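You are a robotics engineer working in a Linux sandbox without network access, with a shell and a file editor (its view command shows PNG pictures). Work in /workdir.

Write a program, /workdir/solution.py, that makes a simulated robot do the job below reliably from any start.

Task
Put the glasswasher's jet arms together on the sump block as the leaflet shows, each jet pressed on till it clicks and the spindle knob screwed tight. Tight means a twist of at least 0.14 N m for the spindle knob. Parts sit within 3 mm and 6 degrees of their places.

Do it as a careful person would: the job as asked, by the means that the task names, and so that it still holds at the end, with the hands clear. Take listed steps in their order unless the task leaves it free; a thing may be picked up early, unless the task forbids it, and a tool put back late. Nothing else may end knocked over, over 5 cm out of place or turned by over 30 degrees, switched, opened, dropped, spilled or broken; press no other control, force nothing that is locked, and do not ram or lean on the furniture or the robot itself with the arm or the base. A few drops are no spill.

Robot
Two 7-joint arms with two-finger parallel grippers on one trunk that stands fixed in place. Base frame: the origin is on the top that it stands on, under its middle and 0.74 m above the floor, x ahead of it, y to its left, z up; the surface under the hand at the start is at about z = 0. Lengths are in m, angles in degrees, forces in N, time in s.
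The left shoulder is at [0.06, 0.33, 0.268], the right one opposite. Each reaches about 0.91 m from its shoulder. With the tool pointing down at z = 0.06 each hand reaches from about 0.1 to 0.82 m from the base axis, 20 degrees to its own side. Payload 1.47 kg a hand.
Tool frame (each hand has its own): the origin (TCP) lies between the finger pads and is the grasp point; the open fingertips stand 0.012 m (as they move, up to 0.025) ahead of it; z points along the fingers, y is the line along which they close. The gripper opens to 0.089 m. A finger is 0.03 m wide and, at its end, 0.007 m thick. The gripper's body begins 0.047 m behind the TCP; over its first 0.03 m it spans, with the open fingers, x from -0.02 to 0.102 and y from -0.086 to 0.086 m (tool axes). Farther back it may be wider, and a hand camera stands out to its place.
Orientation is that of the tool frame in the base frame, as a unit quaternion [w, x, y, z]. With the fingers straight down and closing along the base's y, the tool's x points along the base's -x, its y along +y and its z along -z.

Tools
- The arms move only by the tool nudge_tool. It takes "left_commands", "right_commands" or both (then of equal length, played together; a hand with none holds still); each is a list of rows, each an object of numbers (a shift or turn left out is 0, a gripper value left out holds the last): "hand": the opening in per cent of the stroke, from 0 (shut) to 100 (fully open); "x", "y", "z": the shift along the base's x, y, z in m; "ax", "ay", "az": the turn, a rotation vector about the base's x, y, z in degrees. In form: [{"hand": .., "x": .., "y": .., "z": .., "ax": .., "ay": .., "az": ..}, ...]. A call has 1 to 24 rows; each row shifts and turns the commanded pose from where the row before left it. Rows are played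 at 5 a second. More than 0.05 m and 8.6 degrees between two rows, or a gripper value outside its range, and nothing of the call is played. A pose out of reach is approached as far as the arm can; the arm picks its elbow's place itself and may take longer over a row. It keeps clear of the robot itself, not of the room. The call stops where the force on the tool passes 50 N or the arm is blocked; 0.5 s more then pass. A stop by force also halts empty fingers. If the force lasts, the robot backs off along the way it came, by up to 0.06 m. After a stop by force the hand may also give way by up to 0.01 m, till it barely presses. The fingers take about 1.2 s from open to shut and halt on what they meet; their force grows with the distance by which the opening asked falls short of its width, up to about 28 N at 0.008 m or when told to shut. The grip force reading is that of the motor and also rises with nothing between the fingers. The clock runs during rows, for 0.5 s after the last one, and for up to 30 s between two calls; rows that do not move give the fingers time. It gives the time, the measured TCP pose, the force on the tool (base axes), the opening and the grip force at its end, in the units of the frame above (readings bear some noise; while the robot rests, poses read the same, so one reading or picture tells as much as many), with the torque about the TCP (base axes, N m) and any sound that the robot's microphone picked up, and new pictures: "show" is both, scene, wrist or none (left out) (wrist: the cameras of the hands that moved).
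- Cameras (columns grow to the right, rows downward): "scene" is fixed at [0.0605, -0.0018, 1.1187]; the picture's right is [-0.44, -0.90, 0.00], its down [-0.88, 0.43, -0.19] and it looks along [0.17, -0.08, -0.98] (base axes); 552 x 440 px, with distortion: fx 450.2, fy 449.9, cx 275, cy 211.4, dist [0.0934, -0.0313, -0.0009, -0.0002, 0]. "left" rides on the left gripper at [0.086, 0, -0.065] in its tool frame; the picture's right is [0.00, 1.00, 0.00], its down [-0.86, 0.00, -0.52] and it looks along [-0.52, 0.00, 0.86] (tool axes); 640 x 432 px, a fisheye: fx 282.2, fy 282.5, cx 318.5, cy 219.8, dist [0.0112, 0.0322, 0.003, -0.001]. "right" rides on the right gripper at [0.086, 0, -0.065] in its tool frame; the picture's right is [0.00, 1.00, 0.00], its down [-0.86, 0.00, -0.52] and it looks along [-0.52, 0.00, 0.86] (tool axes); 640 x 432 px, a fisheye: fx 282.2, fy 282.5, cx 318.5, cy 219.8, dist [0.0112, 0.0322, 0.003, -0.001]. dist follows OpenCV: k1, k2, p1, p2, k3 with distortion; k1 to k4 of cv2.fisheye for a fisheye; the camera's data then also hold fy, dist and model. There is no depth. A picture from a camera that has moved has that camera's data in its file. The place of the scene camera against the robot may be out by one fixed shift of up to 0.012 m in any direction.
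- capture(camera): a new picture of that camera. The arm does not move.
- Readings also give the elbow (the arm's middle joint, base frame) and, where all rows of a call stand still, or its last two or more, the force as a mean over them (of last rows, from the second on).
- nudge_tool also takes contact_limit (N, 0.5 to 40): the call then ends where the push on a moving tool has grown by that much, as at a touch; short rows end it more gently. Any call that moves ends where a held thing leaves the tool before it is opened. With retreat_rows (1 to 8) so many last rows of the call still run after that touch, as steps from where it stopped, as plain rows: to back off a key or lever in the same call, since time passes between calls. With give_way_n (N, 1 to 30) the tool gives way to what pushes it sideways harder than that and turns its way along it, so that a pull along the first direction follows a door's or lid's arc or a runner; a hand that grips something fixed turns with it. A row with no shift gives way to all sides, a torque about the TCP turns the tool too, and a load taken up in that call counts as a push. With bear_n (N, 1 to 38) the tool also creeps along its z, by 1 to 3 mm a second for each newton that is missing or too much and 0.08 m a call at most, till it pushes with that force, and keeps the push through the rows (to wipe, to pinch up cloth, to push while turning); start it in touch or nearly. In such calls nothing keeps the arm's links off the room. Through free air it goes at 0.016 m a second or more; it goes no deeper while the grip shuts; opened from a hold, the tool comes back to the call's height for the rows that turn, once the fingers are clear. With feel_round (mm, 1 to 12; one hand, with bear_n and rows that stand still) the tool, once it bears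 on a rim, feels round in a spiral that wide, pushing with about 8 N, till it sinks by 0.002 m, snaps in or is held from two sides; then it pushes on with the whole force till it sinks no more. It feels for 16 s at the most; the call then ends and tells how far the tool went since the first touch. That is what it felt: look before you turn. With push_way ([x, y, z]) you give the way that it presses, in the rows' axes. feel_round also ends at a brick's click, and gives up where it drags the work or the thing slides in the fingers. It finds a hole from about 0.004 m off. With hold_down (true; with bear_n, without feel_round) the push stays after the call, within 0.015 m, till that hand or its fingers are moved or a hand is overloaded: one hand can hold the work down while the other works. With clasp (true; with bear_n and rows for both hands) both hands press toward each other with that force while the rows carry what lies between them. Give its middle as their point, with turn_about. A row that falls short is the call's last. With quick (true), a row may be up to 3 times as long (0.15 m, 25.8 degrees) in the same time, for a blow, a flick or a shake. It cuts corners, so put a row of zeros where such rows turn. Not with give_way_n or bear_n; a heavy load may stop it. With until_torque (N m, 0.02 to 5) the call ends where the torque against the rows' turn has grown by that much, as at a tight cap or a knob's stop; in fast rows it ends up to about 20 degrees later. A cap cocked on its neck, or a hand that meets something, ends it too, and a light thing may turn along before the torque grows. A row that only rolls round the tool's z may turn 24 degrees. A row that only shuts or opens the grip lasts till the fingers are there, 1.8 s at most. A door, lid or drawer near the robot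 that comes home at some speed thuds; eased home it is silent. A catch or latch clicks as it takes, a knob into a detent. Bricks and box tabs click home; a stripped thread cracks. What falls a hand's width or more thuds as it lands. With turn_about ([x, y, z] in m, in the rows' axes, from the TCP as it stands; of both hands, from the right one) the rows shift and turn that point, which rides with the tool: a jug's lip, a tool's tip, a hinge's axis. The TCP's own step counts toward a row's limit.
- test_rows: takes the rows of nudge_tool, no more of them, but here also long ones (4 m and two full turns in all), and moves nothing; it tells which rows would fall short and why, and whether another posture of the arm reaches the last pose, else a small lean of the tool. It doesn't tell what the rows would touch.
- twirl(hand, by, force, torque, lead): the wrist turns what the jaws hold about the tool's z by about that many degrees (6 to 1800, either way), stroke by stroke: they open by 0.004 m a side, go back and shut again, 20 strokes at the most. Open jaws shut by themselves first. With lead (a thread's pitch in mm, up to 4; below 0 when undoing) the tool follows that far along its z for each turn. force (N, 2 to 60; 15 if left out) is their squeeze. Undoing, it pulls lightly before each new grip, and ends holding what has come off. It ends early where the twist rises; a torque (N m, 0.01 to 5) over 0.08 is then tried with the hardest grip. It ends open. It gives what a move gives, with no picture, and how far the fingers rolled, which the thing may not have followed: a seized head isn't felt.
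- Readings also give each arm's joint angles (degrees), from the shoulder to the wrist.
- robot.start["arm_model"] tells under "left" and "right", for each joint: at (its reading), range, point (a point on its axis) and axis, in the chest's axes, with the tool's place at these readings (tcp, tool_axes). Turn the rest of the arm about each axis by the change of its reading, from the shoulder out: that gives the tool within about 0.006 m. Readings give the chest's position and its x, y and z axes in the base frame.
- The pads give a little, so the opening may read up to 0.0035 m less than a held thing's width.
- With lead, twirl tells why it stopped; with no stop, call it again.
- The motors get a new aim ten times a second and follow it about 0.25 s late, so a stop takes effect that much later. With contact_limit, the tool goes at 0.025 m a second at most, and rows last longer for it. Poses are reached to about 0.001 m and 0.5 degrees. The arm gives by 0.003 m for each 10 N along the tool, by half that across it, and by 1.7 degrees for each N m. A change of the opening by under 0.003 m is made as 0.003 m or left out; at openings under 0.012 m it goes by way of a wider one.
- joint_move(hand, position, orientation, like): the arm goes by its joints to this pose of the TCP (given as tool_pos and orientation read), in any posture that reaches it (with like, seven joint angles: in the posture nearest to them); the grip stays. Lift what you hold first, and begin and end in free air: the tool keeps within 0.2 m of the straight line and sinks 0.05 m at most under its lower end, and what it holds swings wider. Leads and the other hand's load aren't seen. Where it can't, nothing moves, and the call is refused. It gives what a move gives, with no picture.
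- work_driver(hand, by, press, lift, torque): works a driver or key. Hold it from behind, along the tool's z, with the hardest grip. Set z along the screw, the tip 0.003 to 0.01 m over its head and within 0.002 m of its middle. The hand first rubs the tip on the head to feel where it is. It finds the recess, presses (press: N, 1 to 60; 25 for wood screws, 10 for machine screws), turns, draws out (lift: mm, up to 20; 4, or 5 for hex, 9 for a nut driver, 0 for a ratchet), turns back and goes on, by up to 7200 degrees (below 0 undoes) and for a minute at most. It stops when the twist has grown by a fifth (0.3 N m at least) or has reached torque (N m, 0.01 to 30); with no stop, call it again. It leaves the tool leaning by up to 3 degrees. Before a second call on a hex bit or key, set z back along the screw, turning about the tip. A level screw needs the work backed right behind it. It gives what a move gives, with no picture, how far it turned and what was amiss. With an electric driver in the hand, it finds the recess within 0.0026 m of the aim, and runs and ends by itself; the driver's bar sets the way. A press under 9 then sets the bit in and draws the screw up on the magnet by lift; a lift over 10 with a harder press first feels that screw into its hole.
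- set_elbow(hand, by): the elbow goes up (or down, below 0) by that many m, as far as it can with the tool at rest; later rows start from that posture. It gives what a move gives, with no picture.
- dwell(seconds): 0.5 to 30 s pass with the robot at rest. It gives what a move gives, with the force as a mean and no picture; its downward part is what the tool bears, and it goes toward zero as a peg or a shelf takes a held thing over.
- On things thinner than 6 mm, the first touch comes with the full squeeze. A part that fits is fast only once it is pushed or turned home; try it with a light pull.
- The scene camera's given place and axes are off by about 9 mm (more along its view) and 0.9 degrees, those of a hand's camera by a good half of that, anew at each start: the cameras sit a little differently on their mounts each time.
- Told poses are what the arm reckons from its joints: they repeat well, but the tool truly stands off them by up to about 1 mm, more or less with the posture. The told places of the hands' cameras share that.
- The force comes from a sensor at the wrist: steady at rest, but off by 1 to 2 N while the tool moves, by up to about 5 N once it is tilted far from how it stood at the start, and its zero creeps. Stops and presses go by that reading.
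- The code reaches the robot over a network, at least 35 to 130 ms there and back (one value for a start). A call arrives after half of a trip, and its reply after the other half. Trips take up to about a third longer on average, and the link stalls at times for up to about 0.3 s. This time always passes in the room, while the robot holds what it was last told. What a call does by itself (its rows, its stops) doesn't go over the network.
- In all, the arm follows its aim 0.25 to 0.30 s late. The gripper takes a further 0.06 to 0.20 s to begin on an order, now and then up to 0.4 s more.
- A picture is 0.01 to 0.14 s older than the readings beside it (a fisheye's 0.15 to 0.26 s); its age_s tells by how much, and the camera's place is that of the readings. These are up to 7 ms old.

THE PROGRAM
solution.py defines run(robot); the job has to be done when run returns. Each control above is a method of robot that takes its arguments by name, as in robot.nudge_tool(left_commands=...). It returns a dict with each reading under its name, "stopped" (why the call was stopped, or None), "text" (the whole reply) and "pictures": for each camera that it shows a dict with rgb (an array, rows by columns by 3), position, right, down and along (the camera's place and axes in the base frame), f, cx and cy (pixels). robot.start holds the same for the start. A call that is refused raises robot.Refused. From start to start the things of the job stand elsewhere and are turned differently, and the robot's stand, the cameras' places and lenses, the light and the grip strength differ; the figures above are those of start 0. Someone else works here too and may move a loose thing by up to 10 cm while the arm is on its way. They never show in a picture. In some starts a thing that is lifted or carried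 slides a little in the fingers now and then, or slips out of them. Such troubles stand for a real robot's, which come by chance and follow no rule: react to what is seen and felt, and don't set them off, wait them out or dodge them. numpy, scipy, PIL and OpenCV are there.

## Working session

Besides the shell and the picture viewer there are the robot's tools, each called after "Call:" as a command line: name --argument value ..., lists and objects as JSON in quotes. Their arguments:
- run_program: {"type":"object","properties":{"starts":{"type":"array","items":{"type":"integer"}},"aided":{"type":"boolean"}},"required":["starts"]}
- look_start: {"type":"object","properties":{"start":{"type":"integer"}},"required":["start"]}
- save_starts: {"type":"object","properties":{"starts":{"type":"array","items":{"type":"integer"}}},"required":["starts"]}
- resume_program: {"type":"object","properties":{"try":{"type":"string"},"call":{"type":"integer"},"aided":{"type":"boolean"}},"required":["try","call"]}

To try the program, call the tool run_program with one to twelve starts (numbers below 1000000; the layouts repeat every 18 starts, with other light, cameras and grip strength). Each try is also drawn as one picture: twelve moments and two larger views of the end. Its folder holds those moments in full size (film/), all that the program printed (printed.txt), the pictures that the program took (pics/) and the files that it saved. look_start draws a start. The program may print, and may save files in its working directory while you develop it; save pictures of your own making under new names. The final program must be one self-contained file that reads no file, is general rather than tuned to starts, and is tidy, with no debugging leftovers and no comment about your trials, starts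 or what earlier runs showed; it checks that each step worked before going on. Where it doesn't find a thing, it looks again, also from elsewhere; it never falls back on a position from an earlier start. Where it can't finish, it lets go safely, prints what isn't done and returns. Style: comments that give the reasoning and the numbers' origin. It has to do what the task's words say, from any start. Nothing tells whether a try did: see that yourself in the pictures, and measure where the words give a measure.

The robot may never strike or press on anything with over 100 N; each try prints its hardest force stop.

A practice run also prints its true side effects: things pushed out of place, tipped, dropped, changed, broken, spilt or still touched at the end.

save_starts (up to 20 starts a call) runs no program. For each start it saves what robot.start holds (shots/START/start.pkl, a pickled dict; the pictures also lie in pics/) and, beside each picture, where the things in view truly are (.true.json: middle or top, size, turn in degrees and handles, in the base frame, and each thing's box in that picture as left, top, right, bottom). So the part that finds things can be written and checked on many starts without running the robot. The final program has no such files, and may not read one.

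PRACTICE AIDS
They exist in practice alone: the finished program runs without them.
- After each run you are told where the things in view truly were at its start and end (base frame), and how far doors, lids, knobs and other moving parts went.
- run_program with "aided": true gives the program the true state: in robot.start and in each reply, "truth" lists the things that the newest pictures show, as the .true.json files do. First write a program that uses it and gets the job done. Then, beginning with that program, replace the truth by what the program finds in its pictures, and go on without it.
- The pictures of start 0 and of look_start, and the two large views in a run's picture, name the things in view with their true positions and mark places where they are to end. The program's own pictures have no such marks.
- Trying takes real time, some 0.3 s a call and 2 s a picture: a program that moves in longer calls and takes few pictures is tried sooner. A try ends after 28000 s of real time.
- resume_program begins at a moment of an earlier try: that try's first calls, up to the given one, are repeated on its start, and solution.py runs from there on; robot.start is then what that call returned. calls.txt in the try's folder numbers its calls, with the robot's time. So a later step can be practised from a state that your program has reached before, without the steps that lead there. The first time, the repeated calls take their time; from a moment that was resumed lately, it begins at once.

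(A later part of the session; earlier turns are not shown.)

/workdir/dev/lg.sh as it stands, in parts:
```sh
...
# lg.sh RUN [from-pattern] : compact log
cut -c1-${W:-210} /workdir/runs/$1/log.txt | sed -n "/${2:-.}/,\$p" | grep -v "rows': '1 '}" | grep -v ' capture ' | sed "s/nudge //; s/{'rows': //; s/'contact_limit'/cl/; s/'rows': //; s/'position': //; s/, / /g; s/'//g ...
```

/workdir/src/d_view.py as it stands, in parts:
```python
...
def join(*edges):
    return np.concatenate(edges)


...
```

Call:
run_program --starts '[54,55,56,57,58,59,60,61,62,63,64,65]' --aided true

```text
start 54: the program ran to its end; ended at 1348 s after 1090 calls; force stops 0; side effects: none; picture: runs/018_start54/film.png
truly, at the start (base frame, m): filter middle [0.221, -0.498, 0.025], turned -133.0 degrees; overflow pipe middle [0.207, -0.087, 0.026], turned 68.0 degrees; slip ring middle [0.463, 0.136, 0.005], turned -168.0 degrees; slip ring middle [0.152, -0.084, 0.005], turned -115.0 degrees; wash arm middle [0.399, 0.279, 0.014], turned -90.0 degrees; spacer middle [0.434, -0.355, 0.011], turned 149.0 degrees; rinse arm middle [0.302, 0.332, 0.011], turned -96.0 degrees; blue jet middle [0.442, -0.17, 0.009], turned 25.0 degrees; blue jet middle [0.378, 0.032, 0.009], turned 113.0 degrees; blue jet middle [0.294, 0.139, 0.009], turned 133.0 degrees; blue jet middle [0.229, 0.207, 0.009], turned 94.0 degrees; blue jet middle [0.064, -0.085, 0.009], turned -17.0 degrees; blue jet middle [0.587, 0.217, 0.009], turned 114.0 degrees; red jet middle [0.419, -0.102, 0.009], turned 79.0 degrees; red jet middle [0.224, -0.387, 0.009], turned -75.0 degrees; spindle knob middle [0.154, -0.204, 0.008], turned 27.0 degrees
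truly, at the end (base frame, m): filter middle [0.326, -0.235, 0.033], turned -22.0 degrees; overflow pipe middle [0.326, -0.099, 0.034], turned 77.0 degrees; slip ring middle [0.463, 0.136, 0.005], turned -168.0 degrees; wash arm middle [0.325, -0.166, 0.089], turned -87.0 degrees; spacer middle [0.325, -0.167, 0.106], turned -149.0 degrees; rinse arm middle [0.325, -0.167, 0.128], turned 180.0 degrees; blue jet middle [0.322, -0.118, 0.104], turned 98.0 degrees; blue jet middle [0.327, -0.214, 0.104], turned 157.0 degrees; blue jet middle [0.329, -0.25, 0.104], turned 162.0 degrees; blue jet middle [0.319, -0.047, 0.104], turned 130.0 degrees; blue jet middle [0.331, -0.286, 0.104], turned 124.0 degrees; blue jet middle [0.32, -0.082, 0.104], turned 35.0 degrees; red jet middle [0.393, -0.129, 0.008], turned 178.0 degrees; red jet middle [0.425, -0.167, 0.14], turned -58.0 degrees; spindle knob middle [0.154, -0.204, 0.008], turned 27.0 degrees

start 55: the program ran to its end; ended at 715 s after 624 calls; force stops 0; side effects: none; picture: runs/018_start55/film.png
truly, at the start (base frame, m): filter middle [0.405, -0.444, 0.025], turned 139.0 degrees; overflow pipe middle [0.293, -0.37, 0.026], turned -96.0 degrees; slip ring middle [0.364, -0.02, 0.005], turned -92.0 degrees; slip ring middle [0.424, 0.053, 0.005], turned 126.0 degrees; wash arm middle [0.459, 0.344, 0.014], turned -94.0 degrees; spacer middle [0.242, -0.317, 0.011], turned -22.0 degrees; rinse arm middle [0.33, 0.27, 0.011], turned -101.0 degrees; blue jet middle [0.176, 0.026, 0.009], turned -111.0 degrees; blue jet middle [0.424, -0.06, 0.009], turned 112.0 degrees; blue jet middle [0.217, -0.22, 0.009], turned -116.0 degrees; blue jet middle [0.209, 0.176, 0.009], turned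 -24.0 degrees; blue jet middle [0.135, 0.277, 0.009], turned -73.0 degrees; blue jet middle [0.083, -0.139, 0.009], turned -125.0 degrees; red jet middle [0.418, -0.158, 0.009], turned -58.0 degrees; red jet middle [0.128, -0.18, 0.009], turned 155.0 degrees; spindle knob middle [0.174, -0.44, 0.008], turned -131.0 degrees
truly, at the end (base frame, m): filter middle [0.324, -0.236, 0.033], turned -141.0 degrees; overflow pipe middle [0.325, -0.1, 0.034], turned -140.0 degrees; slip ring middle [0.424, 0.053, 0.005], turned 126.0 degrees; wash arm middle [0.325, -0.167, 0.089], turned 89.0 degrees; spacer middle [0.242, -0.317, 0.011], turned -22.0 degrees; rinse arm middle [0.33, 0.27, 0.011], turned -101.0 degrees; blue jet middle [0.326, -0.119, 0.104], turned -91.0 degrees; blue jet middle [0.324, -0.215, 0.104], turned 161.0 degrees; blue jet middle [0.327, -0.083, 0.104], turned -118.0 degrees; blue jet middle [0.324, -0.251, 0.104], turned -5.0 degrees; blue jet middle [0.135, 0.277, 0.009], turned -73.0 degrees; blue jet middle [0.323, -0.287, 0.104], turned -117.0 degrees; red jet middle [0.418, -0.158, 0.009], turned -58.0 degrees; red jet middle [0.128, -0.18, 0.009], turned 155.0 degrees; spindle knob middle [0.174, -0.44, 0.008], turned -131.0 degrees

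start 56: the program ran to its end; ended at 1319 s after 1041 calls; force stops 2, the hardest at 53 N; side effects: none; picture: runs/018_start56/film.png
truly, at the start (base frame, m): filter middle [0.215, -0.342, 0.025], turned 130.0 degrees; overflow pipe middle [0.419, -0.435, 0.026], turned 52.0 degrees; slip ring middle [0.161, 0.205, 0.005], turned 75.0 degrees; slip ring middle [0.098, -0.064, 0.005], turned -2.0 degrees; wash arm middle [0.56, 0.297, 0.014], turned 64.0 degrees; spacer middle [0.368, -0.372, 0.011], turned -35.0 degrees; rinse arm middle [0.368, 0.315, 0.011], turned 65.0 degrees; blue jet middle [0.296, -0.017, 0.009], turned -155.0 degrees; blue jet middle [0.187, -0.155, 0.009], turned 30.0 degrees; blue jet middle [0.365, 0.062, 0.009], turned -13.0 degrees; blue jet middle [0.219, -0.016, 0.009], turned -44.0 degrees; blue jet middle [0.327, 0.164, 0.009], turned 95.0 degrees; blue jet middle [0.441, -0.204, 0.009], turned -33.0 degrees; red jet middle [0.221, -0.409, 0.009], turned 154.0 degrees; red jet middle [0.192, -0.108, 0.009], turned -36.0 degrees; spindle knob middle [0.328, -0.424, 0.008], turned -15.0 degrees
truly, at the end (base frame, m): filter middle [0.326, -0.235, 0.033], turned 73.0 degrees; overflow pipe middle [0.325, -0.1, 0.034], turned 14.0 degrees; slip ring middle [0.161, 0.205, 0.005], turned 75.0 degrees; wash arm middle [0.324, -0.167, 0.089], turned -88.0 degrees; spacer middle [0.324, -0.167, 0.106], turned 16.0 degrees; rinse arm middle [0.324, -0.167, 0.128], turned 0.0 degrees; blue jet middle [0.321, -0.047, 0.104], turned 152.0 degrees; blue jet middle [0.328, -0.287, 0.104], turned 22.0 degrees; blue jet middle [0.326, -0.215, 0.104], turned 27.0 degrees; blue jet middle [0.327, -0.251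, 0.104], turned -12.0 degrees; blue jet middle [0.322, -0.083, 0.104], turned 57.0 degrees; blue jet middle [0.323, -0.119, 0.104], turned 38.0 degrees; red jet middle [0.221, -0.409, 0.009], turned 154.0 degrees; red jet middle [0.424, -0.603, 0.009], turned -97.0 degrees; spindle knob middle [0.328, -0.424, 0.008], turned -15.0 degrees

start 57: the program ran to its end; ended at 1582 s after 1323 calls; force stops 2, the hardest at 52 N; side effects: none; picture: runs/018_start57/film.png
truly, at the start (base frame, m): filter middle [0.273, -0.347, 0.025], turned 36.0 degrees; overflow pipe middle [0.426, -0.184, 0.026], turned 178.0 degrees; slip ring middle [0.289, 0.123, 0.005], turned 45.0 degrees; slip ring middle [0.259, 0.248, 0.005], turned -16.0 degrees; wash arm middle [0.47, 0.264, 0.014], turned -115.0 degrees; spacer middle [0.396, -0.359, 0.011], turned 140.0 degrees; rinse arm middle [0.351, 0.246, 0.011], turned -91.0 degrees; blue jet middle [0.378, 0.048, 0.009], turned -155.0 degrees; blue jet middle [0.128, -0.006, 0.009], turned -165.0 degrees; blue jet middle [0.165, -0.138, 0.009], turned -117.0 degrees; blue jet middle [0.218, -0.249, 0.009], turned -29.0 degrees; blue jet middle [0.106, 0.14, 0.009], turned 26.0 degrees; blue jet middle [0.219, -0.009, 0.009], turned 75.0 degrees; red jet middle [0.122, -0.064, 0.009], turned -109.0 degrees; red jet middle [0.343, -0.415, 0.009], turned 112.0 degrees; spindle knob middle [0.291, -0.532, 0.008], turned -66.0 degrees
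truly, at the end (base frame, m): filter middle [0.326, -0.236, 0.033], turned -15.0 degrees; overflow pipe middle [0.326, -0.1, 0.034], turned 98.0 degrees; slip ring middle [0.259, 0.248, 0.005], turned -16.0 degrees; wash arm middle [0.325, -0.167, 0.089], turned 95.0 degrees; spacer middle [0.325, -0.167, 0.106], turned 171.0 degrees; rinse arm middle [0.325, -0.167, 0.128], turned 1.0 degrees; blue jet middle [0.329, -0.215, 0.104], turned -110.0 degrees; blue jet middle [0.331, -0.251, 0.104], turned -151.0 degrees; blue jet middle [0.318, -0.084, 0.104], turned -150.0 degrees; blue jet middle [0.315, -0.048, 0.104], turned -18.0 degrees; blue jet middle [0.334, -0.287, 0.104], turned -10.0 degrees; blue jet middle [0.321, -0.12, 0.104], turned 107.0 degrees; red jet middle [0.181, 0.034, 0.008], turned -38.0 degrees; red jet middle [0.12, 0.12, 0.009], turned -154.0 degrees; spindle knob middle [0.291, -0.532, 0.008], turned -66.0 degrees

start 58: the program ran to its end; ended at 861 s after 703 calls; force stops 0; side effects: none; picture: runs/018_start58/film.png
truly, at the start (base frame, m): filter middle [0.439, -0.162, 0.025], turned -172.0 degrees; overflow pipe middle [0.3, -0.074, 0.026], turned 4.0 degrees; slip ring middle [0.33, -0.004, 0.005], turned -155.0 degrees; slip ring middle [0.213, 0.005, 0.005], turned -6.0 degrees; wash arm middle [0.439, 0.212, 0.014], turned -90.0 degrees; spacer middle [0.223, -0.407, 0.011], turned 171.0 degrees; rinse arm middle [0.258, 0.288, 0.011], turned 72.0 degrees; blue jet middle [0.379, 0.029, 0.009], turned 64.0 degrees; blue jet middle [0.362, -0.054, 0.009], turned 14.0 degrees; blue jet middle [0.129, -0.116, 0.009], turned -35.0 degrees; blue jet middle [0.35, 0.149, 0.009], turned -4.0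 degrees; blue jet middle [0.412, -0.083, 0.009], turned -15.0 degrees; blue jet middle [0.207, -0.248, 0.009], turned -121.0 degrees; red jet middle [0.206, -0.475, 0.009], turned 67.0 degrees; red jet middle [0.361, -0.521, 0.009], turned 160.0 degrees; spindle knob middle [0.162, -0.26, 0.008], turned -105.0 degrees
truly, at the end (base frame, m): filter middle [0.325, -0.286, 0.033], turned -132.0 degrees; overflow pipe middle [0.326, -0.15, 0.034], turned -105.0 degrees; slip ring middle [0.325, -0.218, 0.136], turned -65.0 degrees; wash arm middle [0.325, -0.218, 0.089], turned -90.0 degrees; spacer middle [0.325, -0.218, 0.106], turned -156.0 degrees; rinse arm middle [0.325, -0.218, 0.128], turned 0.0 degrees; blue jet middle [0.325, -0.266, 0.104], turned 106.0 degrees; blue jet middle [0.324, -0.134, 0.104], turned -27.0 degrees; blue jet middle [0.325, -0.338, 0.104], turned -15.0 degrees; blue jet middle [0.325, -0.302, 0.104], turned 27.0 degrees; blue jet middle [0.324, -0.17, 0.104], turned 33.0 degrees; blue jet middle [0.324, -0.098, 0.104], turned -110.0 degrees; red jet middle [0.225, -0.218, 0.14], turned 108.0 degrees; red jet middle [0.425, -0.218, 0.14], turned -168.0 degrees; spindle knob middle [0.325, -0.217, 0.149], turned -134.0 degrees

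start 59: the program ran to its end; ended at 1350 s after 1087 calls; force stops 0; side effects: none; picture: runs/018_start59/film.png
truly, at the start (base frame, m): filter middle [0.175, -0.205, 0.025], turned -1.0 degrees; overflow pipe middle [0.339, -0.383, 0.026], turned -179.0 degrees; slip ring middle [0.297, 0.041, 0.005], turned -166.0 degrees; slip ring middle [0.108, 0.117, 0.005], turned -111.0 degrees; wash arm middle [0.399, 0.268, 0.014], turned -91.0 degrees; spacer middle [0.426, -0.265, 0.011], turned -7.0 degrees; rinse arm middle [0.307, 0.306, 0.011], turned -73.0 degrees; blue jet middle [0.147, -0.026, 0.009], turned 56.0 degrees; blue jet middle [0.49, 0.27, 0.009], turned -147.0 degrees; blue jet middle [0.234, -0.146, 0.009], turned 88.0 degrees; blue jet middle [0.423, -0.098, 0.009], turned 2.0 degrees; blue jet middle [0.2, -0.087, 0.009], turned -116.0 degrees; blue jet middle [0.359, 0.073, 0.009], turned 170.0 degrees; red jet middle [0.49, -0.454, 0.009], turned -46.0 degrees; red jet middle [0.121, -0.165, 0.009], turned -107.0 degrees; spindle knob middle [0.194, -0.404, 0.008], turned -95.0 degrees
truly, at the end (base frame, m): filter middle [0.326, -0.235, 0.033], turned -102.0 degrees; overflow pipe middle [0.326, -0.098, 0.034], turned 131.0 degrees; slip ring middle [0.108, 0.117, 0.005], turned -111.0 degrees; wash arm middle [0.325, -0.165, 0.089], turned -88.0 degrees; spacer middle [0.426, -0.265, 0.011], turned -7.0 degrees; rinse arm middle [0.307, 0.306, 0.011], turned -73.0 degrees; blue jet middle [0.323, -0.117, 0.104], turned 79.0 degrees; blue jet middle [0.322, -0.081, 0.104], turned 133.0 degrees; blue jet middle [0.15, -0.004, 0.009], turned 169.0 degrees; blue jet middle [0.327, -0.213, 0.104], turned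 70.0 degrees; blue jet middle [0.329, -0.285, 0.104], turned -86.0 degrees; blue jet middle [0.328, -0.249, 0.104], turned -147.0 degrees; red jet middle [0.49, -0.454, 0.009], turned -46.0 degrees; red jet middle [0.121, -0.165, 0.009], turned -107.0 degrees; spindle knob middle [0.194, -0.404, 0.008], turned -95.0 degrees

start 60: the program ran to its end; ended at 1320 s after 1149 calls; force stops 0; side effects: none; picture: runs/018_start60/film.png
truly, at the start (base frame, m): filter middle [0.53, -0.538, 0.025], turned -137.0 degrees; overflow pipe middle [0.217, -0.581, 0.026], turned -107.0 degrees; slip ring middle [0.277, 0.034, 0.005], turned 43.0 degrees; slip ring middle [0.212, 0.154, 0.005], turned 19.0 degrees; wash arm middle [0.42, 0.312, 0.014], turned 79.0 degrees; spacer middle [0.303, -0.378, 0.011], turned 36.0 degrees; rinse arm middle [0.336, 0.248, 0.011], turned -91.0 degrees; blue jet middle [0.443, -0.188, 0.009], turned -161.0 degrees; blue jet middle [0.45, 0.056, 0.009], turned -10.0 degrees; blue jet middle [0.229, -0.027, 0.009], turned -7.0 degrees; blue jet middle [0.174, -0.07, 0.009], turned -142.0 degrees; blue jet middle [0.442, -0.059, 0.009], turned 135.0 degrees; blue jet middle [0.159, 0.065, 0.009], turned 164.0 degrees; red jet middle [0.431, -0.348, 0.009], turned -77.0 degrees; red jet middle [0.125, -0.266, 0.009], turned -145.0 degrees; spindle knob middle [0.522, -0.438, 0.008], turned 125.0 degrees
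truly, at the end (base frame, m): filter middle [0.324, -0.285, 0.033], turned -57.0 degrees; overflow pipe middle [0.325, -0.15, 0.034], turned -105.0 degrees; slip ring middle [0.212, 0.154, 0.005], turned 19.0 degrees; wash arm middle [0.325, -0.217, 0.089], turned 93.0 degrees; spacer middle [0.45, -0.54, 0.011], turned 56.0 degrees; rinse arm middle [0.336, 0.248, 0.011], turned -91.0 degrees; blue jet middle [0.328, -0.265, 0.104], turned -88.0 degrees; blue jet middle [0.332, -0.337, 0.104], turned -144.0 degrees; blue jet middle [0.322, -0.169, 0.104], turned 29.0 degrees; blue jet middle [0.32, -0.133, 0.104], turned -117.0 degrees; blue jet middle [0.146, -0.326, 0.009], turned 70.0 degrees; blue jet middle [0.33, -0.301, 0.104], turned 177.0 degrees; red jet middle [0.431, -0.348, 0.009], turned -77.0 degrees; red jet middle [0.33, -0.569, 0.009], turned 150.0 degrees; spindle knob middle [0.522, -0.438, 0.008], turned 125.0 degrees

start 61: the program ran to its end; ended at 1253 s after 1068 calls; force stops 1, the hardest at 50 N; side effects: none; picture: runs/018_start61/film.png
truly, at the start (base frame, m): filter middle [0.352, -0.478, 0.025], turned -101.0 degrees; overflow pipe middle [0.18, -0.236, 0.026], turned -118.0 degrees; slip ring middle [0.495, 0.308, 0.005], turned 54.0 degrees; slip ring middle [0.122, -0.137, 0.005], turned -172.0 degrees; wash arm middle [0.409, 0.28, 0.014], turned -82.0 degrees; spacer middle [0.379, -0.353, 0.011], turned 44.0 degrees; rinse arm middle [0.314, 0.28, 0.011], turned -83.0 degrees; blue jet middle [0.11, 0.125, 0.009], turned 131.0 degrees; blue jet middle [0.172, 0.121, 0.009], turned 129.0 degrees; blue jet middle [0.214, -0.023, 0.009], turned 75.0 degrees; blue jet middle [0.089, -0.046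, 0.009], turned -125.0 degrees; blue jet middle [0.265, -0.014, 0.009], turned 66.0 degrees; blue jet middle [0.38, 0.072, 0.009], turned 155.0 degrees; red jet middle [0.188, -0.088, 0.009], turned 41.0 degrees; red jet middle [0.422, -0.209, 0.009], turned -31.0 degrees; spindle knob middle [0.444, -0.281, 0.008], turned 3.0 degrees
truly, at the end (base frame, m): filter middle [0.325, -0.235, 0.033], turned 48.0 degrees; overflow pipe middle [0.326, -0.099, 0.034], turned -124.0 degrees; slip ring middle [0.122, -0.137, 0.005], turned -172.0 degrees; wash arm middle [0.326, -0.168, 0.089], turned -89.0 degrees; spacer middle [0.326, -0.168, 0.106], turned 82.0 degrees; rinse arm middle [0.325, -0.167, 0.128], turned 6.0 degrees; blue jet middle [0.323, -0.048, 0.104], turned 124.0 degrees; blue jet middle [0.328, -0.252, 0.104], turned 140.0 degrees; blue jet middle [0.325, -0.12, 0.104], turned 107.0 degrees; blue jet middle [0.328, -0.288, 0.104], turned -5.0 degrees; blue jet middle [0.327, -0.216, 0.104], turned -19.0 degrees; blue jet middle [0.324, -0.084, 0.104], turned 110.0 degrees; red jet middle [0.15, -0.001, 0.009], turned 80.0 degrees; red jet middle [0.424, -0.157, 0.14], turned -51.0 degrees; spindle knob middle [0.444, -0.281, 0.008], turned 3.0 degrees

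start 62: the program ran to its end; ended at 1992 s after 1631 calls; force stops 5, the hardest at 53 N; side effects: none; picture: runs/018_start62/film.png
truly, at the start (base frame, m): filter middle [0.39, -0.383, 0.025], turned 60.0 degrees; overflow pipe middle [0.304, -0.361, 0.026], turned -154.0 degrees; slip ring middle [0.259, 0.234, 0.005], turned 123.0 degrees; slip ring middle [0.355, 0.115, 0.005], turned 8.0 degrees; wash arm middle [0.559, 0.322, 0.014], turned 28.0 degrees; spacer middle [0.117, -0.407, 0.011], turned 76.0 degrees; rinse arm middle [0.352, 0.289, 0.011], turned -90.0 degrees; blue jet middle [0.182, -0.321, 0.009], turned -144.0 degrees; blue jet middle [0.183, -0.133, 0.009], turned 40.0 degrees; blue jet middle [0.041, -0.079, 0.009], turned -115.0 degrees; blue jet middle [0.427, -0.118, 0.009], turned -81.0 degrees; blue jet middle [0.284, 0.345, 0.009], turned 106.0 degrees; blue jet middle [0.344, -0.007, 0.009], turned -152.0 degrees; red jet middle [0.289, -0.413, 0.009], turned 94.0 degrees; red jet middle [0.318, -0.317, 0.009], turned 24.0 degrees; spindle knob middle [0.286, -0.488, 0.008], turned 26.0 degrees
truly, at the end (base frame, m): filter middle [0.33, -0.236, 0.033], turned 135.0 degrees; overflow pipe middle [0.326, -0.101, 0.034], turned 161.0 degrees; slip ring middle [0.259, 0.234, 0.005], turned 123.0 degrees; wash arm middle [0.328, -0.168, 0.089], turned 125.0 degrees; spacer middle [0.328, -0.168, 0.106], turned 74.0 degrees; rinse arm middle [0.172, -0.209, 0.027], turned 15.0 degrees; blue jet middle [0.397, -0.266, 0.104], turned 104.0 degrees; blue jet middle [0.279, -0.099, 0.104], turned -72.0 degrees; blue jet middle [0.376, -0.237, 0.104], turned -123.0 degrees; blue jet middle [0.3,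 -0.129, 0.104], turned -96.0 degrees; blue jet middle [0.258, -0.07, 0.104], turned 96.0 degrees; blue jet middle [0.355, -0.207, 0.104], turned 65.0 degrees; red jet middle [0.289, -0.413, 0.009], turned 94.0 degrees; red jet middle [0.15, -0.001, 0.009], turned 46.0 degrees; spindle knob middle [0.286, -0.488, 0.008], turned 26.0 degrees

start 63: the program ran to its end; ended at 1192 s after 905 calls; force stops 0; side effects: none; picture: runs/018_start63/film.png
truly, at the start (base frame, m): filter middle [0.115, -0.121, 0.025], turned -20.0 degrees; overflow pipe middle [0.45, -0.294, 0.026], turned -34.0 degrees; slip ring middle [0.236, 0.33, 0.005], turned 90.0 degrees; slip ring middle [0.579, 0.12, 0.005], turned 122.0 degrees; wash arm middle [0.405, 0.267, 0.014], turned -90.0 degrees; spacer middle [0.349, -0.463, 0.011], turned 75.0 degrees; rinse arm middle [0.328, 0.246, 0.011], turned -79.0 degrees; blue jet middle [0.46, -0.129, 0.009], turned 2.0 degrees; blue jet middle [0.471, -0.18, 0.009], turned 110.0 degrees; blue jet middle [0.229, 0.091, 0.009], turned -160.0 degrees; blue jet middle [0.461, 0.326, 0.009], turned 19.0 degrees; blue jet middle [0.296, 0.01, 0.009], turned 63.0 degrees; blue jet middle [0.202, -0.145, 0.009], turned -146.0 degrees; red jet middle [0.187, -0.425, 0.009], turned 179.0 degrees; red jet middle [0.279, -0.333, 0.009], turned 157.0 degrees; spindle knob middle [0.285, -0.409, 0.008], turned -100.0 degrees
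truly, at the end (base frame, m): filter middle [0.325, -0.235, 0.033], turned 179.0 degrees; overflow pipe middle [0.325, -0.1, 0.034], turned -93.0 degrees; slip ring middle [0.325, -0.168, 0.136], turned 14.0 degrees; wash arm middle [0.325, -0.168, 0.089], turned -90.0 degrees; spacer middle [0.325, -0.167, 0.106], turned 129.0 degrees; rinse arm middle [0.325, -0.168, 0.128], turned 0.0 degrees; blue jet middle [0.325, -0.12, 0.104], turned 62.0 degrees; blue jet middle [0.325, -0.252, 0.104], turned 161.0 degrees; blue jet middle [0.325, -0.288, 0.104], turned -142.0 degrees; blue jet middle [0.325, -0.084, 0.104], turned -71.0 degrees; blue jet middle [0.325, -0.216, 0.104], turned 64.0 degrees; blue jet middle [0.325, -0.048, 0.104], turned -156.0 degrees; red jet middle [0.225, -0.168, 0.14], turned -140.0 degrees; red jet middle [0.425, -0.168, 0.14], turned 154.0 degrees; spindle knob middle [0.325, -0.167, 0.149], turned -44.0 degrees

start 64: the program ran to its end; ended at 1224 s after 994 calls; force stops 0; side effects: none; picture: runs/018_start64/film.png
truly, at the start (base frame, m): filter middle [0.246, -0.439, 0.025], turned -92.0 degrees; overflow pipe middle [0.387, -0.375, 0.026], turned -2.0 degrees; slip ring middle [0.132, 0.019, 0.005], turned -93.0 degrees; slip ring middle [0.11, 0.222, 0.005], turned 21.0 degrees; wash arm middle [0.414, 0.336, 0.014], turned -86.0 degrees; spacer middle [0.18, -0.561, 0.011], turned -82.0 degrees; rinse arm middle [0.226, 0.294, 0.011], turned -92.0 degrees; blue jet middle [0.32, 0.031, 0.009], turned 112.0 degrees; blue jet middle [0.346, 0.155, 0.009], turned -26.0 degrees; blue jet middle [0.327, -0.242, 0.009], turned -24.0 degrees; blue jet middle [0.22, 0.021, 0.009], turned 86.0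 degrees; blue jet middle [0.061, -0.167, 0.009], turned 66.0 degrees; blue jet middle [0.352, -0.062, 0.009], turned 5.0 degrees; red jet middle [0.115, -0.125, 0.009], turned -140.0 degrees; red jet middle [0.233, -0.516, 0.009], turned 107.0 degrees; spindle knob middle [0.169, -0.444, 0.008], turned 127.0 degrees
truly, at the end (base frame, m): filter middle [0.225, -0.236, 0.033], turned -102.0 degrees; overflow pipe middle [0.226, -0.1, 0.034], turned -51.0 degrees; slip ring middle [0.11, 0.222, 0.005], turned 21.0 degrees; wash arm middle [0.225, -0.168, 0.089], turned -93.0 degrees; spacer middle [0.18, -0.561, 0.011], turned -82.0 degrees; rinse arm middle [0.226, 0.294, 0.011], turned -92.0 degrees; blue jet middle [0.227, -0.12, 0.104], turned 67.0 degrees; blue jet middle [0.222, -0.216, 0.104], turned -78.0 degrees; blue jet middle [0.51, -0.51, 0.009], turned -75.0 degrees; blue jet middle [0.229, -0.084, 0.104], turned 110.0 degrees; blue jet middle [0.542, 0.209, 0.009], turned -174.0 degrees; blue jet middle [0.221, -0.252, 0.104], turned 107.0 degrees; red jet middle [0.115, -0.125, 0.009], turned -140.0 degrees; red jet middle [0.233, -0.516, 0.009], turned 107.0 degrees; spindle knob middle [0.169, -0.444, 0.008], turned 127.0 degrees

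start 65: the program ran to its end; ended at 903 s after 774 calls; force stops 3, the hardest at 53 N; side effects: none; picture: runs/018_start65/film.png
truly, at the start (base frame, m): filter middle [0.33, -0.358, 0.025], turned -146.0 degrees; overflow pipe middle [0.204, -0.067, 0.026], turned 55.0 degrees; slip ring middle [0.279, 0.08, 0.005], turned 136.0 degrees; slip ring middle [0.46, 0.351, 0.005], turned -114.0 degrees; wash arm middle [0.394, 0.273, 0.014], turned -89.0 degrees; spacer middle [0.154, -0.388, 0.011], turned 96.0 degrees; rinse arm middle [0.335, 0.257, 0.011], turned -90.0 degrees; blue jet middle [0.383, 0.007, 0.009], turned 0.0 degrees; blue jet middle [0.523, 0.147, 0.009], turned -172.0 degrees; blue jet middle [0.237, -0.317, 0.009], turned -1.0 degrees; blue jet middle [0.169, 0.302, 0.009], turned -99.0 degrees; blue jet middle [0.167, -0.223, 0.009], turned 48.0 degrees; blue jet middle [0.182, 0.218, 0.009], turned 64.0 degrees; red jet middle [0.275, -0.569, 0.009], turned -152.0 degrees; red jet middle [0.346, -0.429, 0.009], turned 0.0 degrees; spindle knob middle [0.291, -0.479, 0.008], turned 47.0 degrees
truly, at the end (base frame, m): filter middle [0.324, -0.235, 0.033], turned -77.0 degrees; overflow pipe middle [0.325, -0.099, 0.034], turned -65.0 degrees; slip ring middle [0.46, 0.351, 0.005], turned -114.0 degrees; wash arm middle [0.325, -0.168, 0.089], turned -83.0 degrees; spacer middle [0.154, -0.388, 0.011], turned 96.0 degrees; rinse arm middle [0.335, 0.257, 0.011], turned -90.0 degrees; blue jet middle [0.331, -0.215, 0.104], turned 25.0 degrees; blue jet middle [0.319, -0.12, 0.104], turned 127.0 degrees; blue jet middle [0.335, -0.251, 0.104], turned -33.0 degrees; blue jet middle [0.169, 0.302, 0.009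], turned -99.0 degrees; blue jet middle [0.167, -0.223, 0.009], turned 48.0 degrees; blue jet middle [0.474, -0.597, 0.009], turned -138.0 degrees; red jet middle [0.275, -0.569, 0.009], turned -152.0 degrees; red jet middle [0.346, -0.429, 0.009], turned 0.0 degrees; spindle knob middle [0.291, -0.479, 0.008], turned 47.0 degrees
```

```bash
cd /workdir; cat > dev/tr.sh <<'EOF'
#!/bin/bash
# tr.sh PREFIX : troubles of each run, with the step they came in
cd /workdir/runs; for r in $1*; do echo "== $r $(tail -1 $r/log.txt)"; awk '/^STEP/{s=$2} /^  #/{n=$1} /^Trouble/{sub(/^Trouble: /,""); printf "  [%s %s] %s\n", s, n, $0} /^(Not done|Traceback)/{print "  " substr($0,1,70)}' $r/log.txt; done
EOF
chmod +x dev/tr.sh; dev/tr.sh 018
```

```text
== 018_start54 cpu 82
  [6 #298] the blue jet does not click.
  [6 #358] the blue jet is no longer between the fingers.
  [9 #568] the wash arm is not where it was.
  [9 #704] the blue jet does not click.
  [11 #848] the red jet is no longer between the fingers.
  [13 #971] no hand can take the red jet.
  [13 #1011] no hand can take the red jet.
  [13 #1050] no hand can take the red jet.
  [13 #1089] no hand can take the red jet.
  Not done: fit the red jet, fit the slip ring, fit the spindle knob, sq
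== 018_start55 cpu 45
  [9 #405] no hand can take the blue jet.
  [9 #475] the right hand was held up on its way.
  [9 #550] the fingers met something beside the blue jet.
  [9 #621] the right hand was held up on its way.
  Not done: fit the blue jet, fit the spacer, fit the rinse arm, fit the
== 018_start56 cpu 47
  [9 #449] the blue jet does not click.
  [12 #670] the red jet does not click.
  [12 #791] the red jet does not click.
  [12 #911] the red jet does not click.
  [12 #1032] the red jet does not click.
  Not done: fit the red jet, fit the red jet, fit the slip ring, fit the
== 018_start57 cpu 66
  [7 #342] the blue jet does not click.
  [7 #463] the blue jet does not click.
  [8 #643] the blue jet does not click.
  [12 #924] the red jet does not click.
  [12 #1070] the red jet does not click.
  [12 #1190] the red jet does not click.
  [12 #1313] the red jet does not click.
  Not done: fit the red jet, fit the red jet, fit the slip ring, fit the
== 018_start58 cpu 29
== 018_start59 cpu 63
  [4 #187] the blue jet is no longer between the fingers.
  [4 #297] the blue jet does not click.
  [4 #412] the blue jet does not click.
  [9 #714] the blue jet does not click.
  [9 #836] the blue jet does not click.
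  [9 #956] the blue jet does not click.
  [9 #1077] the blue jet does not click.
  Not done: fit the blue jet, fit the spacer, fit the rinse arm, fit the
== 018_start60 cpu 87
  [3 #231] the wash arm is no longer between the fingers.
  [5 #403] the blue jet does not click.
  [7 #590] the blue jet does not click.
  [7 #707] the blue jet does not click.
  [7 #776] the blue jet is no longer between the fingers.
  [9 #917] no hand can take the blue jet.
  [9 #991] no hand can take the blue jet.
  [9 #1069] no hand can take the blue jet.
  [9 #1148] no hand can take the blue jet.
  Not done: fit the blue jet, fit the spacer, fit the rinse arm, fit the
== 018_start61 cpu 51
  [2 #133] the slip ring is no longer between the fingers.
  [13 #683] the red jet does not click.
  [13 #808] the red jet does not click.
  [13 #933] the red jet does not click.
  [13 #1058] the red jet does not click.
  Not done: fit the red jet, fit the slip ring, fit the spindle knob, sq
== 018_start62 cpu 86
  [7 #393] the blue jet does not click.
  [7 #509] the blue jet does not click.
  [8 #669] the blue jet does not click.
  [9 #923] the blue jet does not click.
  [9 #1043] the blue jet does not click.
  [12 #1243] the rinse arm is not where it was.
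  [12 #1369] the red jet does not click.
  [12 #1496] the red jet does not click.
  [12 #1621] the red jet does not click.
  Not done: fit the red jet, fit the red jet, fit the slip ring, fit the
== 018_start63 cpu 40
  [9 #454] the blue jet does not click.
  [12 #674] the red jet does not click.
== 018_start64 cpu 89
  [2 #126] the spindle is not where it was.
  [3 #253] the spindle is not where it was.
  [6 #424] the blue jet cannot be brought to its seat.
  [6 #489] the wash arm is not where it was.
  [7 #598] the wash arm is not where it was.
  [7 #644] no hand reaches its seat.
  [8 #740] the blue jet cannot be brought to its seat.
  [8 #849] the wash arm is not where it was.
  [8 #919] the blue jet cannot be brought to its seat.
  [8 #984] the wash arm is not where it was.
  Not done: fit the blue jet, fit the blue jet, fit the spacer, fit the 
== 018_start65 cpu 48
  [3 #150] the spindle is not where it was.
  [3 #154] the wash arm is no longer between the fingers.
  [7 #409] the blue jet is no longer between the fingers.
  [7 #529] the blue jet does not click.
  [7 #648] the blue jet does not click.
  [7 #764] the blue jet does not click.
  Not done: fit the blue jet, fit the blue jet, fit the blue jet, fit th
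```

```bash
cd /workdir && cat > dev/seg.sh <<'EOF'
#!/bin/bash
# seg.sh RUN A B : compact log between call numbers
awk -v a=$2 -v b=$3 '/^  #/{n=substr($1,2)+0} n>=a && n<=b' /workdir/runs/$1/log.txt | grep -v "rows': '1 '}" | grep -v ' capture ' | sed "s/nudge //; s/{'rows': //; s/'contact_limit'/cl/; s/'rows': //; s/'position': //; s/, / /g; s/'//g; s/}//g; s/ T\[[^]]*\]//; s/ t[0-9]* / /; s/  */ /g" | cut -c1-${W:-170}
EOF
chmod +x dev/seg.sh; dev/seg.sh 018_start56 610 670
```

```text
FIT check_load red jet d[ 0.3 0.1 -0. ] r[ 0. -0.2 -0. ] at [ 424.1 -168.2 263.2] yaw 179.8 worth 0.68 free [-1. 0. 27.6] tilt 0.4 w0.68
FIT measure_block block d[-1.6 0.1 0. ] r[0. 0. 0.1] at [ 324.3 -167.4 0. ] yaw -90.0 worth 0.85 
FIT measure_arm rinse arm d[-0.4 0.6 0. ] r[0. 0. 0.1] at [ 325.5 -166.8 117. ] yaw -0.0 worth 0.66 
 #612 l 3 x+1.8 y+0.2 z-110.5 ay-0.2 az-0.1 -> [425.5 -168.2 180.3] F[-0.5 0.2 -0.2] w15.6 g28 
FIT check_load red jet d[ 0.1 -0. -0. ] r[-0. -0.4 -0. ] at [ 425.6 -168.3 153.5] yaw 179.8 worth 0.75 free [-1.1 0. 27.7] tilt 0.6 w0.71
FIT measure_arm rinse arm d[-0.2 0.5 0. ] r[0. 0. 0.2] at [ 325.6 -166.9 117. ] yaw 0.2 worth 0.49 
FIT find_nipple rinse arm d[ 0. -0.6 0. ] r[0. 0. 0.] at [ 325.7 -167.6 117. ] yaw 0.2 worth 0.88 
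 #615 l 1 x-0.2 y+0.2 z-12 ay-0.4 -> [425.1 -167.5 166.8] F[-0.2 0.0 0.0] w15.6 g28 
 #616 l {cl: 3 1 z-25 -> [425.3 -167.2 151.2] F[-1.0 -0.1 1.8] w15.6 g28 row 1: TOUCH 
 #617 l 1 x-0.3 y+0.4 z-3 -> [425.2 -167.4 150.3] F[-1.2 0.2 3.6] w15.6 g28 
 #618 l 1 x-0.3 y+0.5 z-3 -> [424.9 -167.7 149.4] F[-2.0 0.1 6.2] w15.6 g28 
 #619 l 1 x-0.3 y+0.5 z-3 -> [425.1 -166.8 148.1] F[-1.3 -0.2 8.7] w15.6 g28 
 #620 l 1 x-0.3 y+0.4 z-3 -> [425.2 -167.3 147.1] F[-1.6 -0.1 11.0] w15.6 g28 
 #621 l 1 x-0.3 y+0.4 z-3 -> [425.2 -167.8 146.5] F[-1.1 0.2 13.2] w15.6 g28 
 #622 l 1 x-0.4 y+0.5 z-3 -> [425.5 -168.0 145.8] F[-1.7 0.2 15.9] w15.6 g28 
 #623 l 1 x-0.4 y+0.5 z-3 -> [425.3 -167.9 145.3] F[-1.6 -0.2 19.3] w15.6 g28 
 #624 l 1 x-0.4 y+0.5 z-3 -> [425.3 -168.1 144.9] F[-2.0 0.5 22.0] w15.6 g27 
 #625 l 1 x-0.4 y+0.6 z-3 -> [425.0 -168.2 144.6] F[-2.2 0.6 25.3] w15.6 g28 
 #626 l 1 x-0.4 y+0.6 z-3 -> [425.3 -168.2 144.3] F[-2.0 0.4 27.9] w15.6 g28 
 #627 l 1 x-0.4 y+0.6 z-3 -> [425.9 -168.6 143.8] F[-1.4 0.9 31.1] w15.6 g28 
 #628 l 1 x-0.4 y+0.5 z-3 -> [426.4 -168.5 143.4] F[-0.6 0.4 34.6] w15.6 g28 
 #629 l 1 x+4.4 y-6 z+30.2 -> [425.8 -167.3 148.4] F[-1.6 0.0 5.4] w15.6 g28 
 #630 l 1 z+20 -> [425.5 -166.5 164.0] F[0.1 -0.2 0.1] w15.6 g28 
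 #631 l 1 x+0.3 y+0.1 z+14.1 ax+0.2 -> [425.3 -166.5 179.4] F[-0.5 0.1 -0.2] w15.6 g28 
FIT check_load red jet d[ 0.8 -0. 0. ] r[-0. -3.9 -0. ] at [ 425. -166.3 152.5] yaw 179.8 worth 0.68 free [-1.8 0. 27.6] tilt -3.2 w0.65
FIT measure_arm rinse arm d[-0.5 -0.1 0. ] r[0. 0. 0.] at [ 325.4 -167.5 117. ] yaw 0.2 worth 0.63 
FIT find_nipple rinse arm d[0.3 0.7 0. ] r[0. 0. 0.] at [ 325.7 -166.7 117. ] yaw 0.2 worth 0.85 
 #634 l 1 x-1.2 y+0.7 z-12 ay-3.9 -> [424.7 -166.3 167.3] F[-0.3 0.0 -0.2] w15.6 g28 
 #635 l {cl: 3 1 z-25 -> [424.2 -167.1 151.4] F[-0.7 0.0 1.4] w15.6 g27 row 1: TOUCH 
 #636 l {bear_n: 10 feel_round: 3 push_way: [0 0 -1] 3 -> [423.8 -167.7 147.8] F[5.1 -0.2 7.7] w15.6 g28 {the left tool went since the first touch: [-0.0003 -0.0003 -0.00
 TEXT [the left tool went since the first touch: [-0.0003 -0.0003 -0.0016]]
 #637 l 1 x-0.3 y+0.5 z-3 -> [423.7 -167.4 147.3] F[5.0 0.1 10.0] w15.6 g28 
 #638 l 1 x-0.4 y+0.6 z-3 -> [423.6 -167.6 147.1] F[5.6 0.1 13.0] w15.6 g28 
 #639 l 1 x-0.5 y+0.6 z-3 -> [423.6 -167.8 146.6] F[5.0 0.0 16.0] w15.6 g28 
 #640 l 1 x-0.4 y+0.6 z-3 -> [423.3 -167.6 146.2] F[5.7 0.3 19.4] w15.6 g28 
 #641 l 1 x-0.4 y+0.6 z-3 -> [423.3 -167.6 145.8] F[4.9 0.4 21.9] w15.6 g28 
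 #642 l 1 x-0.4 y+0.6 z-3 -> [423.5 -167.6 145.2] F[5.3 1.1 25.3] w15.6 g28 
 #643 l 1 x-0.4 y+0.5 z-3 -> [423.4 -168.0 144.9] F[4.2 1.1 28.9] w15.6 g28 
 #644 l 1 x-0.4 y+0.6 z-3 -> [423.4 -168.6 144.7] F[4.7 0.8 31.1] w15.6 g28 
 #645 l 1 x-0.5 y+0.6 z-3 -> [423.4 -168.8 144.5] F[3.9 0.7 34.7] w15.6 g28 
 #646 l 1 x-0.5 y+0.6 z-3 -> [423.4 -168.7 144.2] F[4.4 0.4 38.4] w15.6 g28 
 #647 l 1 x-0.4 y+0.6 z-3 -> [423.7 -169.1 144.1] F[3.4 1.6 42.1] w15.6 g28 
 #648 l 1 x-0.5 y+0.7 z-3 -> [423.7 -169.9 148.6] F[-1.5 0.6 6.8] w15.6 g28 row 1: the arm was blocked {stops so far: 1
 #649 l 1 x+0.1 y+2.2 z+2 -> [423.8 -167.7 149.2] F[-0.5 -0.2 5.0] w15.6 g28 {stops so far: 1
 #650 l 1 z+20 -> [423.5 -166.8 165.3] F[-0.4 0.1 -0.1] w15.6 g28 {stops so far: 1
 #651 l 1 x+0.7 y+0.6 z+8.9 ax+1.7 ay+1.1 -> [424.4 -165.8 174.8] F[-0.5 -0.1 -0.2] w15.6 g28 {stops so far: 1
FIT check_load red jet d[ 0.2 -0. -0. ] r[-0. -1.3 -0. ] at [ 425.5 -165.8 148.1] yaw 178.9 worth 0.66 free [-1.8 0. 27.3] tilt -0.7 w0.66
FIT measure_arm rinse arm d[ 0.2 -0.6 0. ] r[ 0. 0. -0.2] at [ 326. -168. 117.] yaw 0.0 worth 0.63 
FIT find_nipple rinse arm d[-0.6 1. 0. ] r[0. 0. 0.] at [ 325.4 -167.1 117. ] yaw 0.0 worth 0.65 
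 #654 l 1 x-0.8 z-12 ay-1.3 az-0.1 -> [423.6 -165.6 163.2] F[-0.6 -0.2 -0.1] w15.6 g28 {stops so far: 1
 #655 l {cl: 3 1 z-25 -> [423.8 -166.1 150.9] F[-0.7 0.1 1.6] w15.6 g28 row 1: TOUCH {stops so far: 1
 #656 l {bear_n: 10 feel_round: 3 push_way: [0 0 -1] 3 -> [423.4 -165.7 148.3] F[6.4 -0.4 7.2] w15.6 g28 {the left tool went since the first touch: [-0.0003 0.0016 -0.001
 TEXT [the left tool went since the first touch: [-0.0003 0.0016 -0.0013] stops so far: 1]
 #657 l 1 x-0.3 y+0.5 z-3 -> [423.2 -164.8 147.7] F[6.6 -0.1 10.5] w15.6 g28 {stops so far: 1
 #658 l 1 x-0.4 y+0.5 z-3 -> [423.4 -164.8 147.3] F[5.6 0.3 13.1] w15.6 g28 {stops so far: 1
 #659 l 1 x-0.4 y+0.6 z-3 -> [423.4 -165.2 146.8] F[6.6 -0.6 15.2] w15.6 g28 {stops so far: 1
 #660 l 1 x-0.4 y+0.6 z-3 -> [423.3 -165.3 146.2] F[5.6 0.6 19.0] w15.6 g28 {stops so far: 1
 #661 l 1 x-0.4 y+0.5 z-3 -> [423.3 -165.3 145.8] F[5.9 1.3 21.7] w15.6 g28 {stops so far: 1
 #662 l 1 x-0.4 y+0.6 z-3 -> [423.3 -165.7 145.2] F[4.9 2.0 24.7] w15.6 g28 {stops so far: 1
 #663 l 1 x-0.4 y+0.5 z-3 -> [423.3 -166.2 144.8] F[4.3 2.3 28.6] w15.6 g28 {stops so far: 1
 #664 l 1 x-0.4 y+0.6 z-3 -> [423.5 -166.3 144.7] F[4.7 1.9 30.7] w15.6 g28 {stops so far: 1
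 #665 l 1 x-0.5 y+0.7 z-3 -> [423.5 -166.2 144.4] F[5.3 1.5 34.1] w15.6 g28 {stops so far: 1
 #666 l 1 x-0.4 y+0.6 z-3 -> [423.4 -166.5 144.1] F[4.0 3.3 38.8] w15.9 g28 {stops so far: 1
 #667 l 1 x-0.4 y+0.6 z-3 -> [423.4 -166.5 143.9] F[4.4 2.9 41.9] w15.9 g28 {stops so far: 1
 #668 l 1 x-0.5 y+0.6 z-3 -> [423.6 -166.2 147.9] F[-1.9 2.9 6.9] w15.9 g28 row 1: the arm was blocked {stops so far: 2
 #669 l 1 x-0.2 y+0.5 z+2 -> [423.6 -166.2 148.1] F[-1.4 2.4 5.9] w15.9 g28 {stops so far: 2
 #670 l 1 z+20 -> [422.5 -166.2 164.8] F[-2.0 -0.2 -0.8] w15.6 g28 {stops so far: 2
Trouble: the red jet does not click.
```

```bash
cd /workdir && cat > dev/presses.py <<'EOF'
import re,glob,sys,numpy as np
num=r'[-+]?[\d.]+'
def parse(run):
    out=[];step=None;cur=None;load=None
    for l in open(run+'/log.txt'):
        if l.startswith('STEP'): step=l.split()[1]
        if l.startswith('FIT check_load'): 
            load=np.array(re.search(r' at \[(.*?)\]',l)[1].split(),float)
        if l.startswith('FIT find_nipple'): cur=dict(step=step,rows=[],w=float(re.search(r'worth ([\d.]+)',l)[1]),over=last[2]-load[2]); out.append(cur)
        m=re.match(r'  #(\d+) nudge (\w) (\{.*?\}) -> \[(.*?)\] F\[(.*?)\] T\[(.*?)\] w([\d.]+)',l)
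        if m:
            last=np.array(m[4].split(','),float); F=np.array(m[5].split(','),float)
            if cur is not None:
                up=re.search(r'z\+',m[3])
                if up and len(cur['rows'])>1: cur=None; continue
                cur['rows'].append((int(m[1]),m[2],m[3],last,F,'snap' in l))
    return out
if __name__=='__main__':
  for run in sorted(glob.glob('/workdir/runs/'+sys.argv[1]+'*')):
    txt=[]
    for p in parse(run):
        r=p['rows']
        if len(r)<2: continue
        lev=94.8 if int(p['step'])<10 else 130.8
        foot=lambda row:row[3][2]-p['over']-lev
        sn=[i for i,x in enumerate(r) if x[5]]
        e=r[sn[0]] if sn else r[-1]; pre=r[sn[0]-1] if sn else r[-1]
        txt.append('%s%s %.1f>%.1f F%.0f%s'%(p['step'],r[0][1],foot(r[1]),foot(e),pre[4][2],'+' if sn else 'x'))
    print(run[-2:],'|'.join(txt[:int(sys.argv[2]) if len(sys.argv)>2 else 99]))
EOF
python dev/presses.py 018 14
```

```text
54 4r 0.8>-2.2 F12+|5r 0.4>-2.3 F13+|6r 6.3>-5.4 F36x|6r -2.4>-6.3 F40x|6r -3.6>-7.1 F45x|6r -2.2>-5.3 F17+|7l -2.7>-5.1 F9+|8r -0.6>-8.6 F15+|9r 0.8>-10.3 F34x|9r -2.8>-10.0 F46x|9r 0.5>-11.3 F34x|9r -8.6>-13.1 F49x|9r -7.6>-11.8 F48x|9r -0.1>-8.2 F14+
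55 4r -0.2>-2.2 F14+|5r 0.5>-2.2 F12+|6r -0.7>-5.0 F17+|7l -2.5>-6.7 F24+|8r -5.1>-7.7 F10+
56 4r 5.4>-2.0 F15+|5r 0.9>-2.5 F12+|6r -2.5>-4.6 F10+|7l -2.7>-4.8 F12+|8l -4.9>-7.9 F13+|9l 1.0>-10.3 F36x|9l -7.6>-11.4 F44x|9l -2.0>-12.9 F44x|9l -4.9>-8.5 F16+|12l -6.3>-14.1 F35x|12l -6.1>-8.9 F7x|12l -6.6>-9.6 F7x|12r -6.2>-14.7 F34x|12r -2.7>-13.9 F45x
57 4r 5.2>-2.4 F15+|5r 0.6>-2.4 F17+|6r 4.0>-4.9 F13+|7l -2.8>-8.7 F38x|7l -6.4>-8.9 F40x|7l -6.0>-6.8 F4x|7l 0.4>-8.6 F36x|7l -6.5>-9.5 F46x|7l -1.5>-8.5 F47x|7l -3.1>-7.2 F24+|8r 0.4>-12.2 F36x|8r -3.5>-14.1 F48x|8r -8.5>-13.9 F49x|8r 0.3>-8.8 F18+
58 4r 4.6>-1.9 F6+|5r 4.5>-2.5 F10+|6r 4.6>-4.8 F11+|7l -2.8>-5.1 F8+|8r -5.0>-7.9 F9+|9l -5.0>-7.8 F10+|12r -6.0>-14.7 F35x|13r -2.8>-13.7 F17+
59 4r 5.4>-3.9 F37x|4r 4.7>-3.6 F41x|4r 2.0>-4.2 F46x|4r 3.0>-4.5 F34x|4r 2.4>-5.2 F40x|4r 1.0>-4.4 F45x|4r 0.6>-3.7 F23+|5r 0.7>-2.4 F9+|6r 1.9>-5.3 F16+|7l -2.7>-5.2 F12+|8r -0.7>-8.7 F15+|9l -4.9>-10.9 F35x|9l -1.1>-11.9 F47x|9l -2.3>-11.1 F44x
60 4r 5.4>-2.2 F11+|5r 1.1>-3.7 F36x|5r 2.3>-3.7 F41x|5r 4.1>-3.0 F45x|5r 4.3>-2.2 F10+|6r -2.6>-5.6 F20+|7r -2.5>-6.3 F36x|7r -0.1>-6.2 F46x|7r 1.2>-6.2 F46x|7r -2.3>-6.8 F37x|7r 1.3>-6.4 F40x|7r -0.9>-6.3 F49x|7r -2.3>-5.7 F19+|8r -5.0>-8.1 F15+
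61 4r 5.9>-3.0 F20+|5r 1.3>-2.3 F13+|6r 2.8>-5.2 F11+|7l -2.6>-5.9 F19+|8r -5.0>-8.2 F13+|9l -5.0>-8.6 F16+|12r -5.8>-13.5 F18+|13l -6.6>-14.8 F35x|13l -1.9>-15.0 F43x|13l -2.8>-13.7 F44x|13l -7.0>-15.2 F37x|13l -2.3>-15.0 F39x|13l -8.0>-10.5 F7x|13l -6.5>-15.0 F33x
62 4r 4.5>-2.4 F17+|5r 1.6>-2.6 F21+|6r -2.4>-2.4 F0+|7r 3.1>-8.6 F34x|7r -5.4>-8.2 F45x|7r 3.1>-7.4 F48x|7r 3.2>-6.3 F39x|7r -4.6>-6.3 F45x|7r -5.0>-5.1 F6x|7r -1.8>-5.4 F16+|8r 0.5>-9.8 F37x|8r -7.3>-10.8 F43x|8r -7.3>-12.1 F49x|8r -0.9>-9.3 F20+
63 4r 5.2>-2.2 F14+|5r 1.3>-2.4 F17+|6r 6.1>-4.8 F11+|7l -2.4>-5.0 F13+|8r -4.6>-9.5 F21+|9l 0.8>-10.4 F36x|9l -1.6>-11.6 F38x|9l -2.2>-12.7 F45x|9l -4.7>-7.4 F8+|12r -0.6>-15.6 F37x|12r -2.4>-13.9 F44x|12r -3.1>-16.5 F44x|12r -6.1>-14.3 F34x|13r -2.1>-13.5 F18+
64 4l 0.1>-2.6 F17+|5l 4.2>-3.3 F19+|6l -2.8>-5.3 F17+|7r -2.4>-5.0 F17+|8r -15.8>-72.0 F0x|8r -15.3>-97.4 F37x
65 4r -0.3>-2.3 F14+|5l 0.6>-2.3 F16+|6l -2.4>-5.2 F13+|7r -3.4>-6.3 F36x|7r -5.3>-5.8 F5x|7r -4.4>-5.9 F5x|7r -0.1>-8.2 F36x|7r -0.2>-6.6 F38x|7r -0.2>-7.7 F46x|7r 0.5>-8.6 F36x|7r -0.8>-7.5 F40x|7r -1.9>-6.4 F5x
```

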